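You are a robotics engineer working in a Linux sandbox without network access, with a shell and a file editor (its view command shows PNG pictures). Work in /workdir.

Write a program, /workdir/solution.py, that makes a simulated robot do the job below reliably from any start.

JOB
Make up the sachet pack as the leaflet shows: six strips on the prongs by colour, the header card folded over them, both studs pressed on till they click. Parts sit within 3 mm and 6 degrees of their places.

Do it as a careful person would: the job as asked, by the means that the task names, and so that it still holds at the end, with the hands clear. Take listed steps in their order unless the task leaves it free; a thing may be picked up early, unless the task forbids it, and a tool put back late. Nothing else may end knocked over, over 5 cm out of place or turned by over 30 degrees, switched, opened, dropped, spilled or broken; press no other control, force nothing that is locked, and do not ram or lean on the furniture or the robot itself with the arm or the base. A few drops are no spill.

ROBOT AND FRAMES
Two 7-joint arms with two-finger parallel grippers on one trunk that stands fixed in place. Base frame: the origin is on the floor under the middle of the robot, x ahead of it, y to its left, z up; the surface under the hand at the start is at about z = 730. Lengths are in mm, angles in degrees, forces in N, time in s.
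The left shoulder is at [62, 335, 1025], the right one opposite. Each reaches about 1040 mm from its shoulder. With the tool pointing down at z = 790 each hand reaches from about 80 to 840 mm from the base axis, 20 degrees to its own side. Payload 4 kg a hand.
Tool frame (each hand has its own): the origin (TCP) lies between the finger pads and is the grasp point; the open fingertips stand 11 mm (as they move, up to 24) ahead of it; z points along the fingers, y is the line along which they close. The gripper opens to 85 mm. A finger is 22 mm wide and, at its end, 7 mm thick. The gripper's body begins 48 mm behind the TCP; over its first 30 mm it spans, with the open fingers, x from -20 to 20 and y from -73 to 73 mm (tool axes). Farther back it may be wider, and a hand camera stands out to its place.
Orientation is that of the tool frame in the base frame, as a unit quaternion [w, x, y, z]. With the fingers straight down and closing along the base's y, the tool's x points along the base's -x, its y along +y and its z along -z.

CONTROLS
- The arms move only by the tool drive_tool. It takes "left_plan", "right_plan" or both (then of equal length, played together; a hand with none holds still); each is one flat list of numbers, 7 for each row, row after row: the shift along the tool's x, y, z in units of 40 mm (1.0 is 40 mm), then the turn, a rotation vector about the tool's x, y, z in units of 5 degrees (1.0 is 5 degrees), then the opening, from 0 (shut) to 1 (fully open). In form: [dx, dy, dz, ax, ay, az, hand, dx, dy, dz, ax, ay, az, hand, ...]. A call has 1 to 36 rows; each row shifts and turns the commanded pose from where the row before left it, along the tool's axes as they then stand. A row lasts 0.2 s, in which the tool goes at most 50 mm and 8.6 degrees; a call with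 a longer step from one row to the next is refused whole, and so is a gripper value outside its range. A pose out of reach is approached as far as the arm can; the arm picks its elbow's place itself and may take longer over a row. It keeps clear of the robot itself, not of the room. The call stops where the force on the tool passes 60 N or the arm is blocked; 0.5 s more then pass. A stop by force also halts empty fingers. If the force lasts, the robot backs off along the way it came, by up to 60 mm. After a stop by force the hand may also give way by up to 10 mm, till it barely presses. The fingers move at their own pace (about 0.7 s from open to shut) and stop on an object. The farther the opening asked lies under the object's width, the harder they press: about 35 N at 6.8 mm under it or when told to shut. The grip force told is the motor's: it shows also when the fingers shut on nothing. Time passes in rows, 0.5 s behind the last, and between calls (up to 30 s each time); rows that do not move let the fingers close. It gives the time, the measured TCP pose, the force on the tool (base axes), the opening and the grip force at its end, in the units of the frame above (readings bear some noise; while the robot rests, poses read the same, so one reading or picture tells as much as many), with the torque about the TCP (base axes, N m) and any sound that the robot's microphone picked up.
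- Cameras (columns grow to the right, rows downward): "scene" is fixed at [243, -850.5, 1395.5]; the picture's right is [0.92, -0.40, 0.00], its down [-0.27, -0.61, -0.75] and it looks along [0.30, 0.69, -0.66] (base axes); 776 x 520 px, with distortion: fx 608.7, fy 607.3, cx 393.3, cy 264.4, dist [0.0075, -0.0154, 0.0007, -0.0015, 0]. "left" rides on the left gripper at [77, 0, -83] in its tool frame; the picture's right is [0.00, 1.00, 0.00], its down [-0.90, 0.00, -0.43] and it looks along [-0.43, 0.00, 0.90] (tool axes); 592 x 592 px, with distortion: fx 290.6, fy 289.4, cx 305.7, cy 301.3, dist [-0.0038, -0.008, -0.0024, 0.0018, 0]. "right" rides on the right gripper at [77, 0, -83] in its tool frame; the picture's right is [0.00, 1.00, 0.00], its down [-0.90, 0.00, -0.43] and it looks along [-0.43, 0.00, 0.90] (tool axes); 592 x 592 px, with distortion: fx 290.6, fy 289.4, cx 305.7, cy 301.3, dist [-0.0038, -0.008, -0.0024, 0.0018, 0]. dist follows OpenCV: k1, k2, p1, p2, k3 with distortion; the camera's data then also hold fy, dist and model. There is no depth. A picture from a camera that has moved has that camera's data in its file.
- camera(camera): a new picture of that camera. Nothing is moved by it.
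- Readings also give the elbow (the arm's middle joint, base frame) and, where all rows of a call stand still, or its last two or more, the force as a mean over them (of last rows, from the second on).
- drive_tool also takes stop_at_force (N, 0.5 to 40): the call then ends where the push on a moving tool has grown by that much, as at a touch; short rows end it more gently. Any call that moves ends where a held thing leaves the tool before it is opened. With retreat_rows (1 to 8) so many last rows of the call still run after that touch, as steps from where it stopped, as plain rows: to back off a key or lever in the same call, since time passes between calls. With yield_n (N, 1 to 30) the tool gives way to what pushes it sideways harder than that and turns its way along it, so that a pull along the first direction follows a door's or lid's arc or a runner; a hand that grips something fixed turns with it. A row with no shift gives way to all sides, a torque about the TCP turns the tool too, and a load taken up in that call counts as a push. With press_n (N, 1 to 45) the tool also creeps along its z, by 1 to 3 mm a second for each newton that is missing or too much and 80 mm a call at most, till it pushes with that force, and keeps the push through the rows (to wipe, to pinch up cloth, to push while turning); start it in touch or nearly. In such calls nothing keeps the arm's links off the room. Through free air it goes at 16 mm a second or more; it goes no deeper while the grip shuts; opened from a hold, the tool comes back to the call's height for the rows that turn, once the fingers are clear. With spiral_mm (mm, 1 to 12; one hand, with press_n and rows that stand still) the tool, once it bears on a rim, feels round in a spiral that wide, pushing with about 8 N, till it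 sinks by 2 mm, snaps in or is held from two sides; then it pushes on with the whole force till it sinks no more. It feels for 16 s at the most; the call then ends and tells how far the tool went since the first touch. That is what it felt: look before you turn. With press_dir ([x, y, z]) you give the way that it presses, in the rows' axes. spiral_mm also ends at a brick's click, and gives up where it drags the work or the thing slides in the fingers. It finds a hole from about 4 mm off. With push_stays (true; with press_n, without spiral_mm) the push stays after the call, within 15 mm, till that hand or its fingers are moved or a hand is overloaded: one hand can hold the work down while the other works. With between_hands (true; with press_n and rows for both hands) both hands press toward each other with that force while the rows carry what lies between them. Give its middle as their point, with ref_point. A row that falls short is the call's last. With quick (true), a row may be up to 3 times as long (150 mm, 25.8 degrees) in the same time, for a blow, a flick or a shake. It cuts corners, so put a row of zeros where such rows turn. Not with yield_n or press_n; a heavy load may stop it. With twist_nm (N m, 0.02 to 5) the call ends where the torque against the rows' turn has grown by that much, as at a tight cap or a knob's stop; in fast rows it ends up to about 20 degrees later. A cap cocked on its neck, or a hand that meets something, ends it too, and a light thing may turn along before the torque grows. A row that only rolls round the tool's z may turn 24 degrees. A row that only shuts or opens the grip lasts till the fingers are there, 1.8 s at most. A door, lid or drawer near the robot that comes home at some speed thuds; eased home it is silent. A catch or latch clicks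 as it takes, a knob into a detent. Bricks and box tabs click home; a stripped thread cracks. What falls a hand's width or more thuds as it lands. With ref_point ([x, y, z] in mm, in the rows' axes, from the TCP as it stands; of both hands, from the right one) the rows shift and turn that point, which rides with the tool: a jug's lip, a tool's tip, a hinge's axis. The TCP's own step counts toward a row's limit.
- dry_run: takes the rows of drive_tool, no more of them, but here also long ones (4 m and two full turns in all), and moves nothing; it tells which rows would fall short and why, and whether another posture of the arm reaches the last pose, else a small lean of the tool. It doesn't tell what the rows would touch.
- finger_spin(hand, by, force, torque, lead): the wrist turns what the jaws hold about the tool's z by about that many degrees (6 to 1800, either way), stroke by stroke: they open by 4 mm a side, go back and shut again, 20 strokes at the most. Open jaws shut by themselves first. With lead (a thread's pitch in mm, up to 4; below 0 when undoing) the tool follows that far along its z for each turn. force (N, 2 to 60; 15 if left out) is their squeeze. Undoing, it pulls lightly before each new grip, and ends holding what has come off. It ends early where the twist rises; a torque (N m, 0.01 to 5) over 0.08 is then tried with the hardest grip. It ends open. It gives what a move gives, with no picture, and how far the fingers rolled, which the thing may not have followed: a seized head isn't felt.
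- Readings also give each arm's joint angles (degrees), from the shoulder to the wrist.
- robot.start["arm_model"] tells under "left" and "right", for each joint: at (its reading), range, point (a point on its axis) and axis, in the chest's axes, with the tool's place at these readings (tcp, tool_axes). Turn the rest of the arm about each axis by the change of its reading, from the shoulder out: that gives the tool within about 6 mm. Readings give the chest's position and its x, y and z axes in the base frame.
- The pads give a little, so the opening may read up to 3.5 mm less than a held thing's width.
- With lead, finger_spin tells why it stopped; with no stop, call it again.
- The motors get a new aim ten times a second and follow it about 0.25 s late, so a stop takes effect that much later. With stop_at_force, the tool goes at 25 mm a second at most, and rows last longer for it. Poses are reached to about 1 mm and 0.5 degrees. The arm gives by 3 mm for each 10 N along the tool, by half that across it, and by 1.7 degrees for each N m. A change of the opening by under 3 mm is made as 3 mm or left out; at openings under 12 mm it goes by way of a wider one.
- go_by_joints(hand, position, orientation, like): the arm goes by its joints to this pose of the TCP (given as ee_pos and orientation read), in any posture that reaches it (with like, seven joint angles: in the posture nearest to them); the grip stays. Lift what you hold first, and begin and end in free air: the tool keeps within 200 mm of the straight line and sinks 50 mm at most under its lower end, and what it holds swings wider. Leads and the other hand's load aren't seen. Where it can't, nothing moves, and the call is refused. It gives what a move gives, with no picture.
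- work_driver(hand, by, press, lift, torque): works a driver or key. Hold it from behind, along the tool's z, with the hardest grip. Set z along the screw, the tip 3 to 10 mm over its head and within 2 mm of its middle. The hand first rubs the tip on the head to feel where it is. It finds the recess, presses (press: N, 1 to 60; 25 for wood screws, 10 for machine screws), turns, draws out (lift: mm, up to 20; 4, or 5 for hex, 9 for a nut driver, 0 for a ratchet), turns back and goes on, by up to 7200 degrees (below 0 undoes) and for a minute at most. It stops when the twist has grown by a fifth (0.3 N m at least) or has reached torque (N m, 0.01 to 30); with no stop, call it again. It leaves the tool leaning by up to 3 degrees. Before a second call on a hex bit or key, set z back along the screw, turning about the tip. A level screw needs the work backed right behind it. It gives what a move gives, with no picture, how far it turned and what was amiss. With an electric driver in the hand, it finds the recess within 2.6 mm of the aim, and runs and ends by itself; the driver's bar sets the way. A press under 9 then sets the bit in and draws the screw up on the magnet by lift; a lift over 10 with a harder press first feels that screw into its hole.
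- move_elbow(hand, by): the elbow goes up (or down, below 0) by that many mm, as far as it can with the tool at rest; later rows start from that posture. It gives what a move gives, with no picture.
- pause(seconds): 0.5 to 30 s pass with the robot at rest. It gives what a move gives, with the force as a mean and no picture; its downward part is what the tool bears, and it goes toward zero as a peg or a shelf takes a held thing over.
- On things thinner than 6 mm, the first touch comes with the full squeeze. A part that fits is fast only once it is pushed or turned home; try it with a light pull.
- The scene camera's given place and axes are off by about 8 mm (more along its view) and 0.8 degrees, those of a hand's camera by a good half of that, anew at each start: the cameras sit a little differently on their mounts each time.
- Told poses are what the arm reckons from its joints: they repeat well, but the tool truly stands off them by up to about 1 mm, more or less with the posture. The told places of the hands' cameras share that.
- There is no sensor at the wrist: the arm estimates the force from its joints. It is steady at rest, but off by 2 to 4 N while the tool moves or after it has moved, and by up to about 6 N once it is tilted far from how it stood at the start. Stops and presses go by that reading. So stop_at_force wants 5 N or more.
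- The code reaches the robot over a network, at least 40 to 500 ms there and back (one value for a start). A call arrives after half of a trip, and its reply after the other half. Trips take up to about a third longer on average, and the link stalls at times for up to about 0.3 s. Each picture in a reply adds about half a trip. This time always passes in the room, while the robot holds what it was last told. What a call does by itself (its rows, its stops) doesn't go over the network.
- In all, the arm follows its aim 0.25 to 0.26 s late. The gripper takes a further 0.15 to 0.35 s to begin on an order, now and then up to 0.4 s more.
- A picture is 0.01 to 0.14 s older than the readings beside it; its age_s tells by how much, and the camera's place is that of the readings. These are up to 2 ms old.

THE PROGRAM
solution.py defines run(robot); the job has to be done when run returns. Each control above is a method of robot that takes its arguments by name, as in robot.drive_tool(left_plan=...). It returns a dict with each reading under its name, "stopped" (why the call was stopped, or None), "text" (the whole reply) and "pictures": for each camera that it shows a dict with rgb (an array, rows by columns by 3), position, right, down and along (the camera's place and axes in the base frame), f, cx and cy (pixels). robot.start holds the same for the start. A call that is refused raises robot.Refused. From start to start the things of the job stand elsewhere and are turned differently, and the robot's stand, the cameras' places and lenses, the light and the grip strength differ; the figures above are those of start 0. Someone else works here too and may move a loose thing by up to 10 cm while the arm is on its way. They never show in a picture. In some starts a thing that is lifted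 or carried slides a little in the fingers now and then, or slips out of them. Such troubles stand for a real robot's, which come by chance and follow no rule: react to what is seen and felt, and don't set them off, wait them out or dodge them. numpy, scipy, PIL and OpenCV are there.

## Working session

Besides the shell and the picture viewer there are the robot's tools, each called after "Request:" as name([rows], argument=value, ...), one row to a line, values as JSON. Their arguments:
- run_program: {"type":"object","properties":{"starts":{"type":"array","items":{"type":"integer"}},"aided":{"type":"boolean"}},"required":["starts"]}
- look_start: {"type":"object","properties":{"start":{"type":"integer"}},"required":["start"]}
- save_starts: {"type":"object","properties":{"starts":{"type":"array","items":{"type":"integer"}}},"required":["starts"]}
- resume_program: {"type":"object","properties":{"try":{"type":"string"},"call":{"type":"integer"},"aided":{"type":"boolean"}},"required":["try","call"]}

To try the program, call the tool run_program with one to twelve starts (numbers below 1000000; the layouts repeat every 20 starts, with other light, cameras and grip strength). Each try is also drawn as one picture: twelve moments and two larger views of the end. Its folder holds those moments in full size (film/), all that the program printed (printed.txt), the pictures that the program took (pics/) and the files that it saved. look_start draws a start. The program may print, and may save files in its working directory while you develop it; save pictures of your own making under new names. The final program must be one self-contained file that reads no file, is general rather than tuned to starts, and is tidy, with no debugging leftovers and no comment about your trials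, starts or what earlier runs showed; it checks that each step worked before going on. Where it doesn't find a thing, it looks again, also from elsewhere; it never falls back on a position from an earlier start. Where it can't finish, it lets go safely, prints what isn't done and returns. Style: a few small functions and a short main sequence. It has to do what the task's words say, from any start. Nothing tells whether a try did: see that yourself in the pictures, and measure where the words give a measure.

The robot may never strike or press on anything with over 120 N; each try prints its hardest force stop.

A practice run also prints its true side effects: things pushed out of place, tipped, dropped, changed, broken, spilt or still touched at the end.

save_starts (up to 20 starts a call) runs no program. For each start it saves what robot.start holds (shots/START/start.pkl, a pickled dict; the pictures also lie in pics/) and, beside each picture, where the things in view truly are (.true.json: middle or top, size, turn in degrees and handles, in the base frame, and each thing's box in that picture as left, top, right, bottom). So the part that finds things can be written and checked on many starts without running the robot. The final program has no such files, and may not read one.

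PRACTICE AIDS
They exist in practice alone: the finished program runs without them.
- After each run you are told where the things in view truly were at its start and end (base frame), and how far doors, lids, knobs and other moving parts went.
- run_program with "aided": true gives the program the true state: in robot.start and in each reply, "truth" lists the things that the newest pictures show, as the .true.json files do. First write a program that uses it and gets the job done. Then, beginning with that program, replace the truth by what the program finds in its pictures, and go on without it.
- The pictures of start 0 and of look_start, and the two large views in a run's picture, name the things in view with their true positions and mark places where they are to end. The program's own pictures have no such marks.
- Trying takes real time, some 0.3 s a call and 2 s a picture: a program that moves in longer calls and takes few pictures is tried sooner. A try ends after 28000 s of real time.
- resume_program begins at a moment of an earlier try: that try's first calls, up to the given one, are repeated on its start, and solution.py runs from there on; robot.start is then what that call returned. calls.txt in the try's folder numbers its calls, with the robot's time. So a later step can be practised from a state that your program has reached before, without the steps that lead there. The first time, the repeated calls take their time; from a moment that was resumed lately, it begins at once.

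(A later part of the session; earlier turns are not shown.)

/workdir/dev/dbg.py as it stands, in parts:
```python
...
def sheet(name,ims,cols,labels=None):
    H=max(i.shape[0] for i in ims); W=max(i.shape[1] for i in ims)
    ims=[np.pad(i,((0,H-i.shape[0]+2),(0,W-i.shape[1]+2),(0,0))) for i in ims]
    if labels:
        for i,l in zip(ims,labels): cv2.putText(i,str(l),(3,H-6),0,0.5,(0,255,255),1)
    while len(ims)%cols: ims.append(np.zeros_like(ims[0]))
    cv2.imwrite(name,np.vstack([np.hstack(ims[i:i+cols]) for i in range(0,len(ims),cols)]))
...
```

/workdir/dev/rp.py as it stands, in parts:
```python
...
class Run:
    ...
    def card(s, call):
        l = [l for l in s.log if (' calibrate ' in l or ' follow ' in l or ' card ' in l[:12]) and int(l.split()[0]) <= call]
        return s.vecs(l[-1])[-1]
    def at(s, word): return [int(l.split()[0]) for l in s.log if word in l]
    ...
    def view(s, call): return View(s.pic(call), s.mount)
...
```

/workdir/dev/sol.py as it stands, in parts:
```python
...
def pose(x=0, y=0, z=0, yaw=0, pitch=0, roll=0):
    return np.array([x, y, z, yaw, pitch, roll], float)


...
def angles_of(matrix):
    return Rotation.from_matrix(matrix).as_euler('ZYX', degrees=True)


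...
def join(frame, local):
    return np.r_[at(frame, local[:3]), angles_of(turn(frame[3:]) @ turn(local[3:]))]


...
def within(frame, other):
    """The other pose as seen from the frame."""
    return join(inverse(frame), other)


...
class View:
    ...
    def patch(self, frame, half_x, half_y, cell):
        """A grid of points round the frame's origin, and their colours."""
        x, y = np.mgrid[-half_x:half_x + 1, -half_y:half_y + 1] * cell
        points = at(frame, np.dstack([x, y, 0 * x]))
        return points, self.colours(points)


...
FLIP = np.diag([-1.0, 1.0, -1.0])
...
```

Request:
run_program(starts=[250,253,256,259])

```text
start 250: the program ran to its end; ended at 453 s after 273 calls; force stops 0; side effects: none; picture: runs/040_start250/film.png
truly, at the start (base frame, mm): pepper strip middle [450.0, -155.0, 754.0], turned -90.0 degrees; pepper strip middle [450.0, -473.0, 754.0], turned -90.0 degrees; turmeric strip middle [450.0, -87.0, 754.0], turned -90.0 degrees; turmeric strip middle [450.0, -541.0, 754.0], turned -90.0 degrees; chilli strip middle [450.0, -19.0, 754.0], turned -90.0 degrees; chilli strip middle [450.0, -405.0, 754.0], turned -90.0 degrees; fastener stud middle [530.0, -180.0, 746.0], turned -90.0 degrees; fastener stud middle [554.0, -407.0, 746.0], turned -61.0 degrees; third sachet of the first chilli strip middle [362.0, -19.0, 754.0], turned to -0.0 degrees (shut -60.0, open 60.0); second sachet of the first chilli strip middle [402.0, -19.0, 754.0], turned to 0.0 degrees (shut -60.0, open 60.0); last sachet of the first chilli strip middle [322.0, -19.0, 754.0], turned to 0.0 degrees (shut -60.0, open 60.0); third sachet of the first turmeric strip middle [362.0, -87.0, 754.0], turned to -0.0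 degrees (shut -60.0, open 60.0); second sachet of the first turmeric strip middle [402.0, -87.0, 754.0], turned to 0.0 degrees (shut -60.0, open 60.0); last sachet of the first turmeric strip middle [322.0, -87.0, 754.0], turned to 0.0 degrees (shut -60.0, open 60.0); third sachet of the first pepper strip middle [362.0, -155.0, 754.0], turned to -0.0 degrees (shut -60.0, open 60.0); second sachet of the first pepper strip middle [402.0, -155.0, 754.0], turned to 0.0 degrees (shut -60.0, open 60.0)
truly, at the end (base frame, mm): pepper strip middle [461.0, -253.0, 757.0], turned -90.0 degrees; pepper strip middle [461.0, -305.0, 757.0], turned -90.0 degrees; turmeric strip middle [460.0, -253.0, 761.0], turned -90.0 degrees; turmeric strip middle [461.0, -305.0, 761.0], turned -90.0 degrees; chilli strip middle [461.0, -253.0, 765.0], turned -90.0 degrees; chilli strip middle [461.0, -305.0, 765.0], turned -90.0 degrees; fastener stud middle [480.0, -254.0, 776.0], turned -90.0 degrees; fastener stud middle [480.0, -306.0, 776.0], turned -61.0 degrees; second sachet of the first chilli strip middle [413.0, -253.0, 765.0], turned to 0.0 degrees (shut -60.0, open 60.0); header card front middle [476.0, -280.0, 769.0], turned to 89.1 degrees (shut 90.0, open 0.0); second sachet of the first turmeric strip middle [412.0, -253.0, 761.0], turned to 0.0 degrees (shut -60.0, open 60.0); third sachet of the first chilli strip middle [373.0, -253.0, 765.0], turned to -0.0 degrees (shut -60.0, open 60.0); second sachet of the other chilli strip middle [413.0, -305.0, 765.0], turned to 0.0 degrees (shut -60.0, open 60.0); second sachet of the first pepper strip middle [413.0, -253.0, 757.0], turned to 0.0 degrees (shut -60.0, open 60.0); second sachet of the other turmeric strip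 middle [413.0, -305.0, 761.0], turned to 0.0 degrees (shut -60.0, open 60.0); third sachet of the first turmeric strip middle [372.0, -253.0, 761.0], turned to -0.0 degrees (shut -60.0, open 60.0)
truly, parts that move: third sachet of the first chilli strip turns from -60 (shut) to 60 (open) degrees: -0 at the start, -9.3 to 16 on the way, -0 at the end; second sachet of the first chilli strip turns from -60 (shut) to 60 (open) degrees: 0 at the start, -6.5 to 57.5 on the way, 0 at the end; last sachet of the first chilli strip turns from -60 (shut) to 60 (open) degrees: 0 at the start, 0 to 3.4 on the way, 3.4 at the end; third sachet of the first turmeric strip turns from -60 (shut) to 60 (open) degrees: -0 at the start, -10 to 16.7 on the way, -0 at the end; second sachet of the first turmeric strip turns from -60 (shut) to 60 (open) degrees: 0 at the start, -6.4 to 58.9 on the way, 0 at the end; last sachet of the first turmeric strip turns from -60 (shut) to 60 (open) degrees: 0 at the start, 0 to 3.4 on the way, 0 at the end; third sachet of the first pepper strip turns from -60 (shut) to 60 (open) degrees: -0 at the start, -9.2 to 16.7 on the way, -0 at the end; second sachet of the first pepper strip turns from -60 (shut) to 60 (open) degrees: 0 at the start, -1.9 to 59 on the way, 0 at the end
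retries 0 injected 0

start 253: the program ran to its end; ended at 354 s after 271 calls; force stops 0; side effects: none; picture: runs/040_start253/film.png
truly, at the start (base frame, mm): pepper strip middle [450.0, -55.0, 754.0], turned -90.0 degrees; pepper strip middle [450.0, -373.0, 754.0], turned -90.0 degrees; turmeric strip middle [450.0, 13.0, 754.0], turned -90.0 degrees; turmeric strip middle [450.0, -441.0, 754.0], turned -90.0 degrees; chilli strip middle [450.0, 81.0, 754.0], turned -90.0 degrees; chilli strip middle [450.0, -305.0, 754.0], turned -90.0 degrees; fastener stud middle [516.0, -38.0, 746.0], turned -12.0 degrees; fastener stud middle [546.0, -329.0, 746.0], turned 91.0 degrees; header card middle [476.0, -180.0, 764.0], turned -90.0 degrees; header card spine middle [501.0, -180.0, 755.0], turned to -0.0 degrees (shut 90.0, open 0.0); header card front middle [526.0, -180.0, 755.0], turned to -0.0 degrees (shut 90.0, open 0.0); sachet pack work board middle [405.0, -180.0, 744.0], turned -90.0 degrees; second sachet of the other chilli strip middle [402.0, -305.0, 754.0], turned to 0.0 degrees (shut -60.0, open 60.0); second sachet of the first chilli strip middle [402.0, 81.0, 754.0], turned to 0.0 degrees (shut -60.0, open 60.0); sachet pack leaflet middle [744.0, -180.0, 863.0], turned -95.0 degrees; third sachet of the first chilli strip middle [362.0, 81.0, 754.0], turned to -0.0 degrees (shut -60.0, open 60.0)
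truly, at the end (base frame, mm): pepper strip middle [461.0, -153.0, 757.0], turned -90.0 degrees; pepper strip middle [460.0, -205.0, 757.0], turned -90.0 degrees; turmeric strip middle [461.0, -153.0, 761.0], turned -90.0 degrees; turmeric strip middle [460.0, -205.0, 761.0], turned -90.0 degrees; chilli strip middle [460.0, -153.0, 765.0], turned -91.0 degrees; chilli strip middle [460.0, -205.0, 765.0], turned -90.0 degrees; fastener stud middle [480.0, -154.0, 776.0], turned -12.0 degrees; fastener stud middle [480.0, -206.0, 776.0], turned 92.0 degrees; second sachet of the other chilli strip middle [412.0, -205.0, 765.0], turned to 0.0 degrees (shut -60.0, open 60.0); second sachet of the other turmeric strip middle [412.0, -205.0, 761.0], turned to 0.0 degrees (shut -60.0, open 60.0); header card front middle [477.0, -180.0, 769.0], turned to 91.6 degrees (shut 90.0, open 0.0); third sachet of the other chilli strip middle [372.0, -205.0, 765.0], turned to -0.0 degrees (shut -60.0, open 60.0); second sachet of the other pepper strip middle [412.0, -205.0, 757.0], turned to 0.0 degrees (shut -60.0, open 60.0); third sachet of the other turmeric strip middle [372.0, -205.0, 761.0], turned to -0.0 degrees (shut -60.0, open 60.0); third sachet of the other pepper strip middle [372.0, -205.0, 757.0], turned to -0.0 degrees (shut -60.0, open 60.0); second sachet of the first chilli strip middle [412.0, -151.0, 765.0], turned to 0.0 degrees (shut -60.0, open 60.0)
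truly, parts that move: header card spine turns from 90 (shut) to 0 (open) degrees: -0 at the start, -0 to 97.6 on the way, 87.5 at the end; header card front turns from 90 (shut) to 0 (open) degrees: -0 at the start, -0 to 95.2 on the way, 91.6 at the end; second sachet of the other chilli strip turns from -60 (shut) to 60 (open) degrees: 0 at the start, -0.7 to 57.5 on the way, 0 at the end; second sachet of the first chilli strip turns from -60 (shut) to 60 (open) degrees: 0 at the start, -6.1 to 57.9 on the way, 0 at the end; third sachet of the first chilli strip turns from -60 (shut) to 60 (open) degrees: -0 at the start, -9.4 to 16.1 on the way, -0 at the end; third sachet of the other chilli strip turns from -60 (shut) to 60 (open) degrees: -0 at the start, -9.6 to 16 on the way, -0 at the end; second sachet of the first pepper strip turns from -60 (shut) to 60 (open) degrees: 0 at the start, -2 to 58.6 on the way, 0 at the end; last sachet of the other chilli strip turns from -60 (shut) to 60 (open) degrees: 0 at the start, 0 to 3.3 on the way, 3.3 at the end
retries 0 injected 0

start 256: the program ran to its end; ended at 417 s after 285 calls; force stops 0; side effects: none; picture: runs/040_start256/film.png
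truly, at the start (base frame, mm): pepper strip middle [450.0, -105.0, 754.0], turned -90.0 degrees; pepper strip middle [450.0, -423.0, 754.0], turned -90.0 degrees; turmeric strip middle [450.0, -37.0, 754.0], turned -90.0 degrees; turmeric strip middle [450.0, -491.0, 754.0], turned -90.0 degrees; chilli strip middle [450.0, 31.0, 754.0], turned -90.0 degrees; chilli strip middle [450.0, -355.0, 754.0], turned -90.0 degrees; fastener stud middle [575.0, -98.0, 746.0], turned 125.0 degrees; fastener stud middle [567.0, -307.0, 746.0], turned -130.0 degrees; second sachet of the other pepper strip middle [402.0, -423.0, 754.0], turned to 0.0 degrees (shut -60.0, open 60.0); second sachet of the other chilli strip middle [402.0, -355.0, 754.0], turned to 0.0 degrees (shut -60.0, open 60.0); second sachet of the other turmeric strip middle [402.0, -491.0, 754.0], turned to 0.0 degrees (shut -60.0, open 60.0); third sachet of the other pepper strip middle [362.0, -423.0, 754.0], turned to -0.0 degrees (shut -60.0, open 60.0); third sachet of the other chilli strip middle [362.0, -355.0, 754.0], turned to -0.0 degrees (shut -60.0, open 60.0); header card middle [476.0, -230.0, 764.0], turned -90.0 degrees; third sachet of the other turmeric strip middle [362.0, -491.0, 754.0], turned to -0.0 degrees (shut -60.0, open 60.0); header card spine middle [501.0, -230.0, 755.0], turned to -0.0 degrees (shut 90.0, open 0.0)
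truly, at the end (base frame, mm): pepper strip middle [461.0, -204.0, 757.0], turned -90.0 degrees; pepper strip middle [460.0, -255.0, 757.0], turned -90.0 degrees; turmeric strip middle [461.0, -204.0, 761.0], turned -90.0 degrees; turmeric strip middle [461.0, -255.0, 761.0], turned -90.0 degrees; chilli strip middle [461.0, -202.0, 765.0], turned -91.0 degrees; chilli strip middle [461.0, -255.0, 765.0], turned -90.0 degrees; fastener stud middle [480.0, -204.0, 776.0], turned 104.0 degrees; fastener stud middle [480.0, -256.0, 776.0], turned -108.0 degrees; second sachet of the other chilli strip middle [413.0, -255.0, 765.0], turned to 0.0 degrees (shut -60.0, open 60.0); header card front middle [477.0, -230.0, 769.0], turned to 93.2 degrees (shut 90.0, open 0.0); second sachet of the other turmeric strip middle [413.0, -255.0, 761.0], turned to 0.0 degrees (shut -60.0, open 60.0); second sachet of the first chilli strip middle [413.0, -201.0, 765.0], turned to 0.0 degrees (shut -60.0, open 60.0); third sachet of the other chilli strip middle [373.0, -255.0, 765.0], turned to -0.0 degrees (shut -60.0, open 60.0); second sachet of the first turmeric strip middle [413.0, -204.0, 761.0], turned to 0.0 degrees (shut -60.0, open 60.0); second sachet of the other pepper strip middle [412.0, -255.0, 757.0], turned to 0.0 degrees (shut -60.0, open 60.0); third sachet of the other turmeric strip middle [373.0, -255.0, 761.0], turned to -0.0 degrees (shut -60.0, open 60.0)
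truly, parts that move: second sachet of the other pepper strip turns from -60 (shut) to 60 (open) degrees: 0 at the start, -0.1 to 55.4 on the way, 0 at the end; second sachet of the other chilli strip turns from -60 (shut) to 60 (open) degrees: 0 at the start, -0.6 to 57.6 on the way, 0 at the end; second sachet of the other turmeric strip turns from -60 (shut) to 60 (open) degrees: 0 at the start, -0.6 to 58.8 on the way, 0 at the end; third sachet of the other pepper strip turns from -60 (shut) to 60 (open) degrees: -0 at the start, -10.8 to 15.3 on the way, -0 at the end; third sachet of the other chilli strip turns from -60 (shut) to 60 (open) degrees: -0 at the start, -9.6 to 16 on the way, -0 at the end; third sachet of the other turmeric strip turns from -60 (shut) to 60 (open) degrees: -0 at the start, -9.2 to 16.6 on the way, -0 at the end; header card spine turns from 90 (shut) to 0 (open) degrees: -0 at the start, -0 to 99.8 on the way, 85.8 at the end; header card front turns from 90 (shut) to 0 (open) degrees: -0 at the start, -0 to 100.2 on the way, 93.2 at the end
retries 2 injected 0

start 259: the program ran to its end; ended at 483 s after 287 calls; force stops 0; side effects: none; picture: runs/040_start259/film.png
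truly, at the start (base frame, mm): pepper strip middle [450.0, -205.0, 754.0], turned -90.0 degrees; pepper strip middle [450.0, -523.0, 754.0], turned -90.0 degrees; turmeric strip middle [450.0, -137.0, 754.0], turned -90.0 degrees; turmeric strip middle [450.0, -591.0, 754.0], turned -90.0 degrees; chilli strip middle [450.0, -69.0, 754.0], turned -90.0 degrees; chilli strip middle [450.0, -455.0, 754.0], turned -90.0 degrees; fastener stud middle [545.0, -206.0, 746.0], turned -152.0 degrees; fastener stud middle [574.0, -493.0, 746.0], turned -165.0 degrees; second sachet of the other chilli strip middle [402.0, -455.0, 754.0], turned to 0.0 degrees (shut -60.0, open 60.0); second sachet of the other pepper strip middle [402.0, -523.0, 754.0], turned to 0.0 degrees (shut -60.0, open 60.0); third sachet of the other chilli strip middle [362.0, -455.0, 754.0], turned to -0.0 degrees (shut -60.0, open 60.0); third sachet of the other pepper strip middle [362.0, -523.0, 754.0], turned to -0.0 degrees (shut -60.0, open 60.0); second sachet of the other turmeric strip middle [402.0, -591.0, 754.0], turned to 0.0 degrees (shut -60.0, open 60.0); last sachet of the other chilli strip middle [322.0, -455.0, 754.0], turned to 0.0 degrees (shut -60.0, open 60.0); last sachet of the other pepper strip middle [322.0, -523.0, 754.0], turned to 0.0 degrees (shut -60.0, open 60.0); third sachet of the other turmeric strip middle [362.0, -591.0, 754.0], turned to -0.0 degrees (shut -60.0, open 60.0)
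truly, at the end (base frame, mm): pepper strip middle [460.0, -304.0, 757.0], turned -91.0 degrees; turmeric strip middle [461.0, -304.0, 761.0], turned -90.0 degrees; chilli strip middle [461.0, -304.0, 765.0], turned -90.0 degrees; chilli strip middle [461.0, -355.0, 765.0], turned -90.0 degrees; fastener stud middle [480.0, -304.0, 776.0], turned -151.0 degrees; fastener stud middle [480.0, -356.0, 776.0], turned -161.0 degrees; second sachet of the first chilli strip middle [413.0, -304.0, 765.0], turned to 0.0 degrees (shut -60.0, open 60.0); second sachet of the first turmeric strip middle [413.0, -304.0, 761.0], turned to 0.0 degrees (shut -60.0, open 60.0); third sachet of the first chilli strip middle [373.0, -304.0, 765.0], turned to -0.0 degrees (shut -60.0, open 60.0); header card front middle [476.0, -330.0, 769.0], turned to 88.7 degrees (shut 90.0, open 0.0); second sachet of the first pepper strip middle [412.0, -304.0, 757.0], turned to 0.0 degrees (shut -60.0, open 60.0); third sachet of the first turmeric strip middle [373.0, -304.0, 761.0], turned to -0.0 degrees (shut -60.0, open 60.0); third sachet of the first pepper strip middle [372.0, -303.0, 757.0], turned to -0.0 degrees (shut -60.0, open 60.0); second sachet of the other chilli strip middle [413.0, -355.0, 765.0], turned to 0.0 degrees (shut -60.0, open 60.0); header card middle [476.0, -330.0, 764.0], turned -90.0 degrees; last sachet of the first chilli strip middle [333.0, -304.0, 765.0], turned to 0.0 degrees (shut -60.0, open 60.0)
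truly, parts that move: second sachet of the other chilli strip turns from -60 (shut) to 60 (open) degrees: 0 at the start, -0.5 to 59.1 on the way, 0 at the end; second sachet of the other pepper strip turns from -60 (shut) to 60 (open) degrees: 0 at the start, -0.3 to 57.7 on the way, 0 at the end; third sachet of the other chilli strip turns from -60 (shut) to 60 (open) degrees: -0 at the start, -9.2 to 16.7 on the way, -0 at the end; third sachet of the other pepper strip turns from -60 (shut) to 60 (open) degrees: -0 at the start, -9.2 to 16.1 on the way, -0 at the end; second sachet of the other turmeric strip turns from -60 (shut) to 60 (open) degrees: 0 at the start, -0.5 to 57.5 on the way, 0 at the end; last sachet of the other chilli strip turns from -60 (shut) to 60 (open) degrees: 0 at the start, 0 to 3.4 on the way, 3.3 at the end; last sachet of the other pepper strip turns from -60 (shut) to 60 (open) degrees: 0 at the start, 0 to 3.4 on the way, 0 at the end; third sachet of the other turmeric strip turns from -60 (shut) to 60 (open) degrees: -0 at the start, -9.5 to 16 on the way, -0 at the end
retries 1 injected 0
```

```bash
cd /workdir && for s in 250 253 256 259; do echo == $s; grep -E "RETRY|comb|final|\*" runs/040_start$s/log.txt | cut -c1-150 | tail -14; done
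```

```text
== 250
68 comb 29.90 [-1.7, 1.4, 1.3]
74 comb 29.90 [-1.6, 0.9, 1.1]
122 comb 29.90 [-2.2, 1.7, 3.0]
128 comb 29.90 [-1.1, 0.3, -0.6]
174 comb 29.90 [-1.3, 1.8, 0.0]
180 comb 29.90 [-0.2, 1.2, 0.5]
221    * ['heard: snap'] None [479.6, -306.6, 797.5]
242    * ['heard: snap'] None [481.5, -253.4, 797.0]
249 comb 29.90 [-1.5, 2.4, -0.4]
255 comb 29.90 [-1.9, 1.8, 0.0]
259 final 1.32
268 final 0.10
== 253
40    * [] stopped in row 7 (right hand): the force on the tool changed by as much as was asked; the commanded pose now lies on the row's line, as far
67 comb 30.00 [1.1, 0.3, 0.5]
73 comb 30.00 [0.8, -1.3, -0.2]
121 comb 30.00 [0.4, 0.0, 2.5]
127 comb 30.00 [0.4, -1.0, 0.5]
173 comb 30.00 [0.8, -0.1, 0.3]
179 comb 30.00 [-0.2, -1.4, 0.0]
221    * ['heard: snap'] None [480.2, -206.8, 797.7]
241    * ['heard: snap'] None [481.5, -154.4, 796.8]
248 comb 30.00 [-0.6, 1.1, 0.3]
254 comb 30.00 [0.7, -1.1, 1.2]
258 final -1.27
266 final 0.55
== 256
68 comb 29.90 [-0.7, 1.3, 0.3]
74 comb 29.90 [-0.8, 1.1, 0.7]
121 comb 29.90 [0.7, 1.2, 1.5]
127 comb 29.90 [0.3, -0.4, 0.4]
173 comb 29.90 [0.3, 0.8, -0.9]
179 comb 29.90 [-0.4, 0.6, 0.5]
210 RETRY the stud is no longer where it was
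227    * ['heard: snap'] None [480.0, -256.3, 796.8]
244    * [] stopped in row 7 (right hand): the held thing left the tool; the commanded pose is now the measured one [480.3, -203.2, 823.2]
244 RETRY the part slipped out of the fingers
263    * ['heard: snap'] None [481.1, -203.2, 798.7]
270 comb 29.90 [-1.8, 0.8, 0.8]
276 comb 29.90 [-0.5, -1.3, 2.2]
280 final 0.84
== 259
68 comb 30.00 [-0.7, 1.2, 0.4]
74 comb 30.00 [-2.1, -1.5, -0.5]
120 comb 30.00 [-1.0, -0.2, 0.2]
126 comb 30.00 [-2.2, -2.5, -0.9]
175 comb 30.00 [-1.5, 2.1, 0.5]
181 comb 30.00 [-1.7, 0.0, 0.8]
216 RETRY the stud is no longer where it was
233    * ['heard: snap'] None [481.4, -356.7, 796.9]
256    * ['heard: snap'] None [480.5, -304.7, 796.7]
263 comb 30.00 [-1.0, 0.6, 0.4]
269 comb 30.00 [-1.5, -1.2, 0.9]
273 final 1.10
282 final -0.12
```

View /workdir/runs/040_start256/film.png

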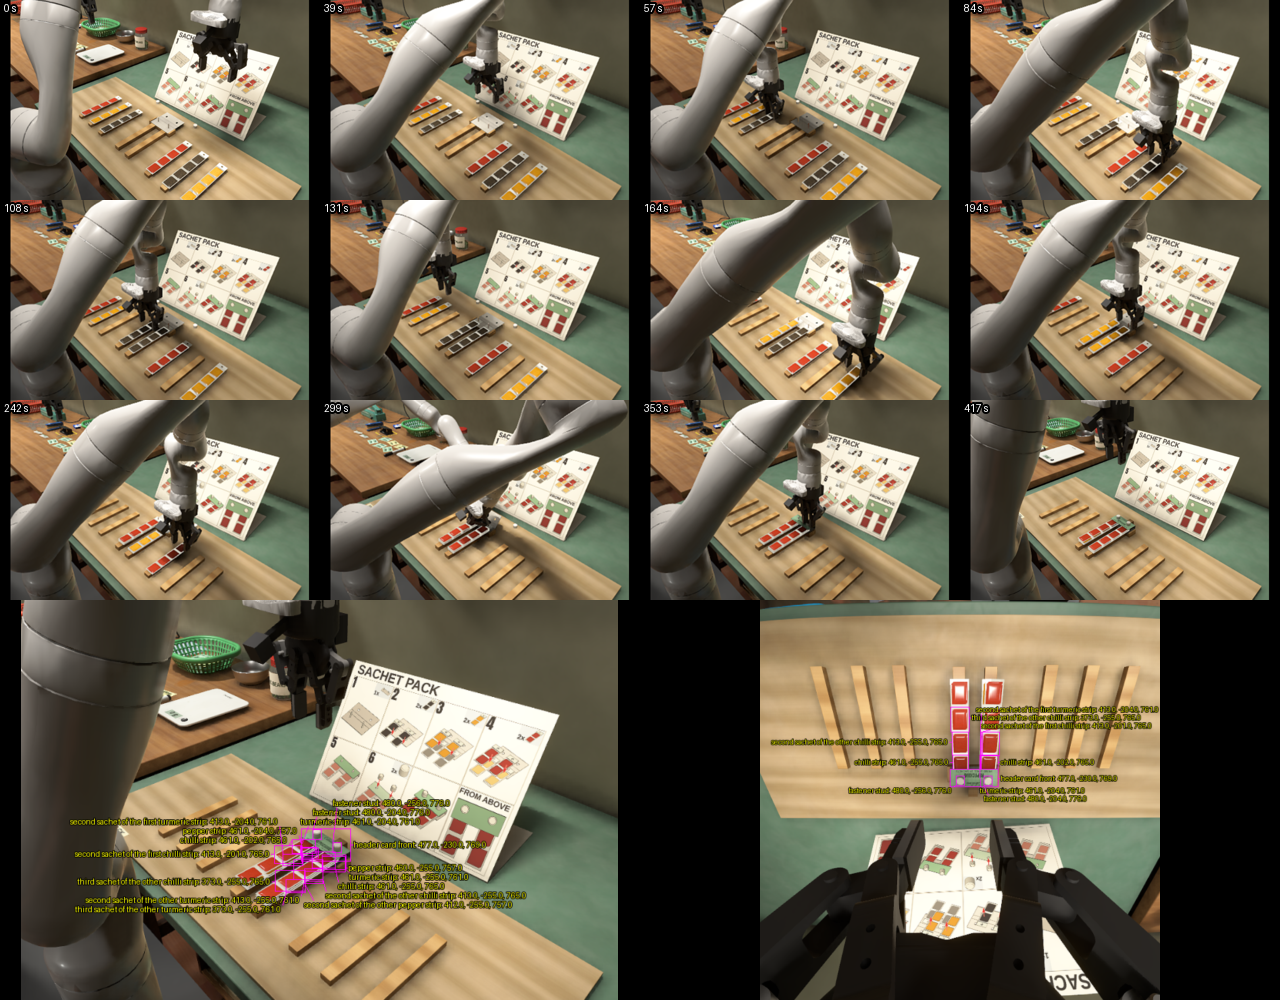

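```bash
cd /workdir && ls runs/040_start256 runs/040_start256/film && sed -n 60,200p runs/040_start256/log.txt | tail -50 | cut -c1-170; cat dev/rp.py
```

```text
runs/040_start256:
calls.pkl
calls.txt
film
film.png
log.txt
pics
printed.txt
solution.py

runs/040_start256/film:
00_0s.png
01_39s.png
02_57s.png
03_84s.png
04_108s.png
05_131s.png
06_164s.png
07_194s.png
08_242s.png
09_299s.png
10_353s.png
11_417s.png
185   stud [ 91.53 -76.51  -4.5 ]
185   stud [ 98.58 132.19  -4.5 ]
203 cover -2.53 [-1.89 -1.17 14.5   0.25  0.    0.  ] 0.64
203 card [ 476.31 -230.18  755.      0.09    0.      0.  ]
206 cover 0.34 [ 0.25 -0.13 14.5  -0.1   0.    0.  ] -0.08
206 card [ 476.22 -230.31  755.     -0.      0.      0.  ]
208   stud [ -71.81 -121.52    7.5 ]
208   stud [ 90.74 -75.99  -4.5 ]
208   stud [ 97.85 132.3   -4.5 ]
210 RETRY the stud is no longer where it was
215   stud [ 90.79 -76.41  -4.5 ]
215   stud [ 98.45 132.67  -4.5 ]
217   stud [ 90.23 -76.48  -4.5 ]
217   upright 1.00 0.94
219   stud at 0.08 0.18
224 held stud [  0.11   0.18 -16.5    0.     0.     0.  ] [ 0.06  0.18 -0.    0.    0.    0.  ] 1.00
227    * ['heard: snap'] None [480.0, -256.3, 796.8]
227 pressed [-0.05  0.16 -0.2  -0.23 -0.23 -0.11]
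234 cover 1.14 [ 0.77  1.11 14.5   0.23  0.    0.  ] -0.37
234 card [ 475.86 -229.2   755.      0.23    0.      0.  ]
236   stud [  4.22 -26.11  25.  ]
236   stud [-60.68 -23.8   22.5 ]
236   stud [-60.92  23.54  22.5 ]
236   stud [ 99.06 131.06  -4.5 ]
238   stud [ 98.92 131.34  -4.5 ]
238   upright 1.00 0.96
240   stud at 0.09 0.21
244    * [] stopped in row 7 (right hand): the held thing left the tool; the commanded pose is now the measured one [480.3, -203.2, 823.2]
244 RETRY the part slipped out of the fingers
249 cover 1.10 [ 1.22  0.22 14.5   0.09  0.    0.  ] 0.12
249 card [ 475.98 -228.98  755.      0.32    0.      0.  ]
251   stud [  4.11 -25.9   25.  ]
251   stud [-60.94 -23.58  22.5 ]
251   stud [-61.25  23.92  22.5 ]
251   stud [30.78 55.35 -4.5 ]
253   stud [31.16 55.17 -4.5 ]
253   upright 1.00 0.98
255   stud at 0.08 0.17
260 held stud [ -1.83   0.24 -17.     0.     0.     0.  ] [-2.05  0.24 -0.    0.    0.    0.  ] 1.00
263    * ['heard: snap'] None [481.1, -203.2, 798.7]
263 pressed [-0.53  0.06  1.19  0.14 -0.12  0.23]
270 comb 29.90 [-1.8, 0.8, 0.8]
276 comb 29.90 [-0.5, -1.3, 2.2]
280 cover 0.84 [ 0.69  0.03 14.5  -0.17  0.    0.  ] -0.15
280 card [ 475.83 -228.95  755.      0.14    0.      0.  ]
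280 final 0.84
282 cover 1.02 [ 1.11  0.06 14.5   0.04  0.    0.  ] 0.09
282 card [ 475.92 -228.89  755.      0.19    0.      0.  ]
283   stud at 0.12 0.32
283   stud at 0.11 0.27
"""Replay helpers: pictures of a run by call number."""
import sys, glob, json, pickle, re, numpy as np, cv2
sys.path.insert(0, '/workdir/dev')
import sol
from sol import *
from dbg import top, sheet
class Run:
    def __init__(s, name):
        s.dir = name if '/' in name else '/workdir/runs/' + name
        s.calls = pickle.load(open(s.dir + '/calls.pkl', 'rb'))
        s.log = open(s.dir + '/log.txt').read().split('\n')
        s.cams = [i + 1 for i, c in enumerate(s.calls) if c['name'] == 'camera']
        files = sorted(f for f in glob.glob(s.dir + '/pics/*.png') if '/000_' not in f)
        s.files = dict(zip(s.cams, files[-len(s.cams):]))
        l = [l for l in s.log if ' calibrate ' in l]
        s.mount = s.vecs(l[-1])[0] if l else pose()
    @staticmethod
    def vecs(l): return [np.array(v.split(), float) for v in re.findall(r'\[([-\d. e+]+)\]', l)]
    def card(s, call):
        l = [l for l in s.log if (' calibrate ' in l or ' follow ' in l or ' card ' in l[:12]) and int(l.split()[0]) <= call]
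        return s.vecs(l[-1])[-1]
    def at(s, word): return [int(l.split()[0]) for l in s.log if word in l]
    def pic(s, call):
        f = s.files[call]
        p = json.load(open(f[:-3] + 'json')); p = {k: np.array(v) if isinstance(v, list) else v for k, v in p.items()}
        p['rgb'] = cv2.imread(f)[:, :, ::-1].copy()
        return p
    def view(s, call): return View(s.pic(call), s.mount)
    def truth(s, call, pat=''): return [t for t in s.calls[call - 1].get('truth', []) if pat in t['name']]
def mkjob(r, call, hung=(0, 0), folded=False):
    class R: start = {}
    j = Job(R); j.mount, j.card = r.mount, r.card(call); j.hung = {LEFT: hung[0], RIGHT: hung[1]}; j.folded = folded
    v = View(r.pic(r.cams[0]), pose())
    j.wood = np.median(tint(v.patch(j.place(-60, 0, BOARD), 30, 30, 3)[1]), axis=(0, 1))
    return j
```

```bash
cd /workdir && cat dev/dbg.py | head -30; cat > /tmp/a.py <<'E'
import sys; sys.path.insert(0,'/workdir/dev')
from rp import *
ims=[]
for name in ['040_start256','040_start253']:
    r=Run(name)
    cs=[c for c in r.cams if c>178]
    cov=[c for c in r.at(' cover ')]
    sel=[cs[0]]+cov
    row=[]
    for c in sel[:7]:
        v=r.view(c); card=r.card(c)
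        pts,col=v.patch(join(card,pose(-70,0,12)),330,180,1/3)
        im=np.clip(col[::-1,::-1]-8,0,255).astype(np.uint8)[:,:,::-1].copy()
        cv2.putText(im,str(c),(5,20),0,0.7,(0,255,0),2)
        row.append(cv2.resize(im,None,fx=0.7,fy=0.7,interpolation=cv2.INTER_AREA))
    while len(row)<7: row.append(0*row[0])
    ims.append(np.hstack(row))
cv2.imwrite('v/a.png',np.vstack(ims))
E
python /tmp/a.py
```

```text
from see import *
from vis import load
np.set_printoptions(precision=2,suppress=True,linewidth=200)
def top(view,pose,x0,x1,y0,y1,s=10,shape=None,mix=None,grid=0,gain=1):
    xs=np.arange(x0,x1,1/s); ys=np.arange(y0,y1,1/s)
    X=np.stack([*np.meshgrid(xs,ys,indexing='ij'),np.zeros((len(xs),len(ys)))],-1)
    c=view.colours(at(pose,X))
    if mix is None: im=np.clip((c-8)*gain,0,255).astype(np.uint8)[:,:,::-1].copy()
    else:
        v=c@mix/c.mean(2); im=cv2.cvtColor(np.clip((v-np.median(v))*70+128,0,255).astype(np.uint8),cv2.COLOR_GRAY2BGR)
    if grid:
        for x in range(int(np.ceil(x0/grid))*grid,int(x1),grid):
            r=int((x-x0)*s); im[r,::4]=(255,255,0); cv2.putText(im,str(x),(0,r),0,0.4,(255,255,0),1)
        for y in range(int(np.ceil(y0/grid))*grid,int(y1),grid):
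            k=int((y-y0)*s); im[::4,k]=(255,255,0); cv2.putText(im,str(y),(k,12),0,0.4,(255,255,0),1)
    if shape is not None:
        for p in shape: cv2.circle(im,(int(round((p[1]-y0)*s)),int(round((p[0]-x0)*s))),1,(255,0,255),-1)
    return im
def sheet(name,ims,cols,labels=None):
    H=max(i.shape[0] for i in ims); W=max(i.shape[1] for i in ims)
    ims=[np.pad(i,((0,H-i.shape[0]+2),(0,W-i.shape[1]+2),(0,0))) for i in ims]
    if labels:
        for i,l in zip(ims,labels): cv2.putText(i,str(l),(3,H-6),0,0.5,(0,255,255),1)
    while len(ims)%cols: ims.append(np.zeros_like(ims[0]))
    cv2.imwrite(name,np.vstack([np.hstack(ims[i:i+cols]) for i in range(0,len(ims),cols)]))
def truth(d,name):
    return [t for t in d['truth'] if t['name']==name]
```

View /workdir/v/a.png

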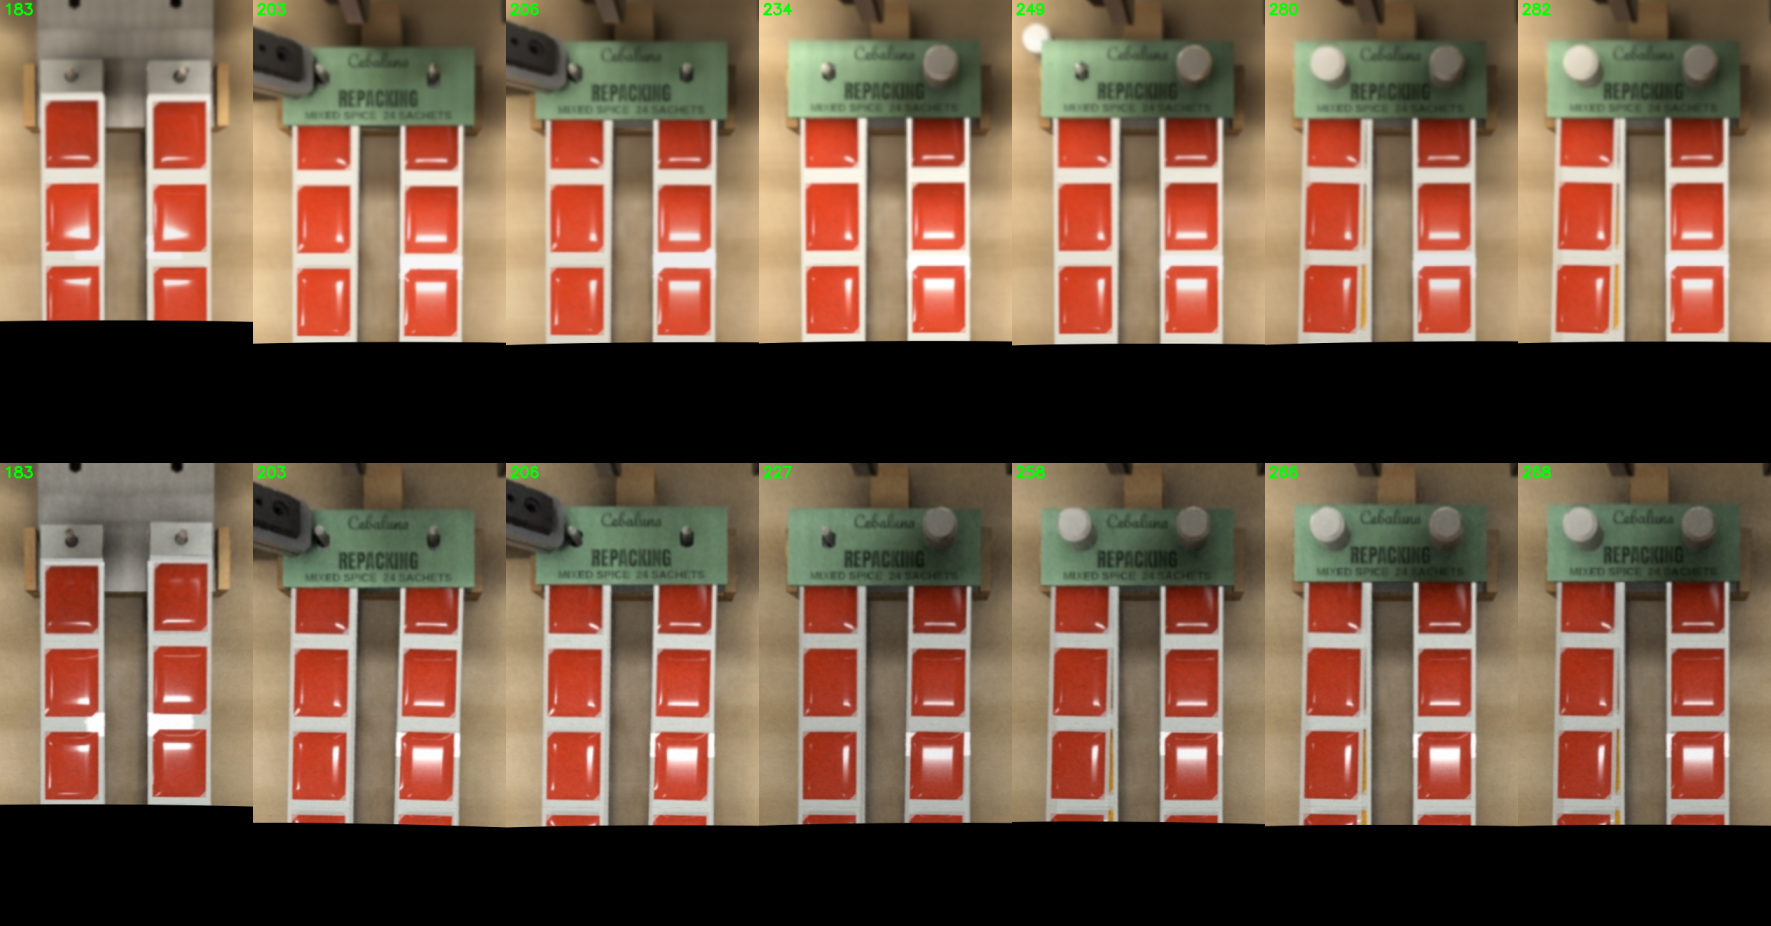

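```bash
cd /workdir && cat > /tmp/a.py <<'E'
import sys; sys.path.insert(0,'/workdir/dev')
from rp import *
for name,a,b in [('040_start256',168,182),('040_start256',263,280)]:
    r=Run(name)
    for c in range(a,b):
        k=r.calls[c-1]
        if k['name']!='drive_tool': continue
        w,x,y,z=k['right_orientation']
        p=np.r_[k['right_ee_pos'], angles_of(Rotation.from_quat([x,y,z,w]).as_matrix()@FLIP)]
        print(c,k['time'],within(r.card(c),p),k['right_opening'],len(k['kw']['right_plan'])//7,round(k['kw']['right_plan'][-1]*85))
E
python /tmp/a.py; for s in 250 253 256 259; do grep -A3 -E "comb" runs/040_start$s/log.txt | grep "on prong" | cut -c1-60; done
```

```text
168 259.1 [19.8   0.37 84.2   0.07  0.34 -0.23] 85.3 3 85
170 260.7 [-11.99  33.23  50.3   -0.04   0.     0.23] 60.1 3 60
171 263.8 [-37.19  33.39  23.1   -0.04  -0.11   0.23] 60.1 12 60
172 265.0 [-37.68  24.99  21.6   -0.04  -0.    -0.34] 42.1 3 42
173 266.5 [-37.78  25.39  21.5   -0.04  -0.    -0.34] 29.9 1 27
174 267.6 [-37.78  25.39  21.6   -0.04  -0.    -0.34] 39.6 1 40
175 268.7 [-38.28  25.19  60.5   -0.04  -0.11  -0.34] 39.6 2 40
176 269.9 [-11.41 -32.57  49.    -0.04   0.34  -0.  ] 60.8 3 60
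177 273.0 [-37.61 -32.91  23.    -0.04  -0.46   0.  ] 60.8 12 60
178 274.3 [-38.32 -26.01  21.9   -0.04   0.34  -0.  ] 42.8 3 42
179 275.6 [-38.32 -26.11  22.    -0.04   0.34  -0.  ] 29.9 1 27
180 276.8 [-38.32 -26.11  22.    -0.04   0.34  -0.  ] 39.6 1 40
181 278.3 [-38.72 -26.71  85.1   -0.04   0.23  -0.  ] 39.6 4 40
263 390.3 [ 5.26 25.75 43.7   0.14 -0.12  0.23] 14.8 3 0
264 392.4 [ 4.76 25.65 43.9   0.02 -0.12  0.46] 25.9 1 26
265 393.3 [ 5.86 25.45 51.9   0.02 -0.12  0.46] 25.9 1 26
266 394.1 [ 4.66 25.35 59.6   0.02 -0.12  0.46] 25.9 1 26
267 395.4 [-37.59  33.49  50.3    0.02   0.    -0.34] 60.1 3 60
268 397.5 [-38.3   32.29  22.7    0.02   0.46   0.  ] 60.1 7 60
269 398.8 [-38.14  25.79  22.4    0.02  -0.34  -0.  ] 42.1 3 42
270 400.1 [-38.13  26.19  22.5    0.02  -0.34  -0.  ] 29.9 1 27
271 401.4 [-38.13  26.19  22.5    0.02  -0.34  -0.  ] 39.6 1 40
272 402.4 [-38.33  26.69  59.6    0.02  -0.34   0.11] 39.6 2 40
273 403.7 [-38.56 -33.01  49.9    0.02   0.    -0.11] 60.8 3 60
274 405.8 [-37.47 -33.41  23.7    0.02   0.    -0.23] 60.8 7 60
275 407.0 [-38.12 -25.21  21.9   -0.32   0.     0.34] 41.8 3 42
276 408.3 [-37.92 -25.31  22.    -0.32   0.     0.34] 29.9 1 27
277 409.6 [-37.92 -25.31  22.    -0.32   0.     0.34] 39.6 1 40
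278 411.0 [-37.52 -25.71  85.1   -0.32  -0.11   0.34] 39.6 4 40
279 412.3 [  9.88 -25.78  84.3    0.14   0.23   0.  ] 42.8 3 42
78 on prong [ 0.33  0.58  0.   -0.59  0.    0.  ] 0.96 peppe
78 on prong [ 0.15  0.82  0.   -0.37  0.    0.  ] 0.95 peppe
132 on prong [-0.77  0.46  0.   -0.09  0.    0.  ] 0.86 turm
132 on prong [ 0.21  0.7   0.   -0.34  0.    0.  ] 0.97 turm
184 on prong [ 0.81  1.02  0.   -0.47  0.    0.  ] 0.92 chil
184 on prong [-0.21  0.47  0.   -0.25  0.    0.  ] 0.73 chil
77 on prong [0.66 0.47 0.   0.06 0.   0.  ] 0.95 pepper
77 on prong [ 0.03  0.21  0.   -0.25  0.    0.  ] 0.94 peppe
131 on prong [-0.59  0.5   0.    0.37  0.    0.  ] 0.91 turm
131 on prong [-0.22 -0.12  0.    0.28  0.    0.  ] 0.94 turm
183 on prong [-0.54  0.33  0.    0.2   0.    0.  ] 0.90 chil
183 on prong [ 0.64 -0.54  0.   -0.69  0.    0.  ] 0.78 chil
78 on prong [ 0.66 -0.61  0.   -0.17  0.    0.  ] 0.91 peppe
78 on prong [-0.15  0.07  0.    0.    0.    0.  ] 0.88 peppe
131 on prong [0.48 0.   0.   0.15 0.   0.  ] 0.95 turmeric
131 on prong [0.33 0.71 0.   0.12 0.   0.  ] 0.95 turmeric
183 on prong [0.49 0.32 0.   0.46 0.   0.  ] 0.71 chilli
183 on prong [0.05 0.4  0.   0.38 0.   0.  ] 0.76 chilli
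78 on prong [0.48 0.51 0.   0.48 0.   0.  ] 0.91 pepper
78 on prong [ 0.21 -0.11  0.   -0.16  0.    0.  ] 0.91 peppe
130 on prong [ 0.07 -0.    0.    0.36  0.    0.  ] 0.98 turm
130 on prong [ 0.02  0.55  0.   -0.09  0.    0.  ] 0.98 turm
185 on prong [-0.09  0.77  0.    0.38  0.    0.  ] 0.87 chil
185 on prong [ 0.96 -0.02  0.   -1.01  0.    0.  ] 0.73 chil
```

```bash
cd /workdir && grep -B4 -A3 "RETRY" runs/040_start259/log.txt | cut -c1-100; cat > /tmp/a.py <<'E'
import sys; sys.path.insert(0,'/workdir/dev')
from rp import *
ims=[]
for name in ['040_start256','040_start259']:
    r=Run(name)
    c=r.at('RETRY')[0]
    c0=[k for k in r.cams if k<c][-1]
    ims+= [cv2.imread(r.files[c0]), cv2.imread(r.files[c])]
sheet('v/a.png',[cv2.resize(i,None,fx=0.75,fy=0.75,interpolation=cv2.INTER_AREA) for i in ims],4)
E
python /tmp/a.py
```

```text
212   stud [  97.48 -161.81   -4.5 ]
214   stud [  97.35 -161.73   -4.5 ]
214   upright 0.94 0.94
216   stud at -0.04 -0.18
216 RETRY the stud is no longer where it was
221   stud [ 36.97 -83.37  -4.5 ]
221   stud [ 68.   124.26  -4.5 ]
223   stud [ 36.81 -83.05  -4.5 ]
```

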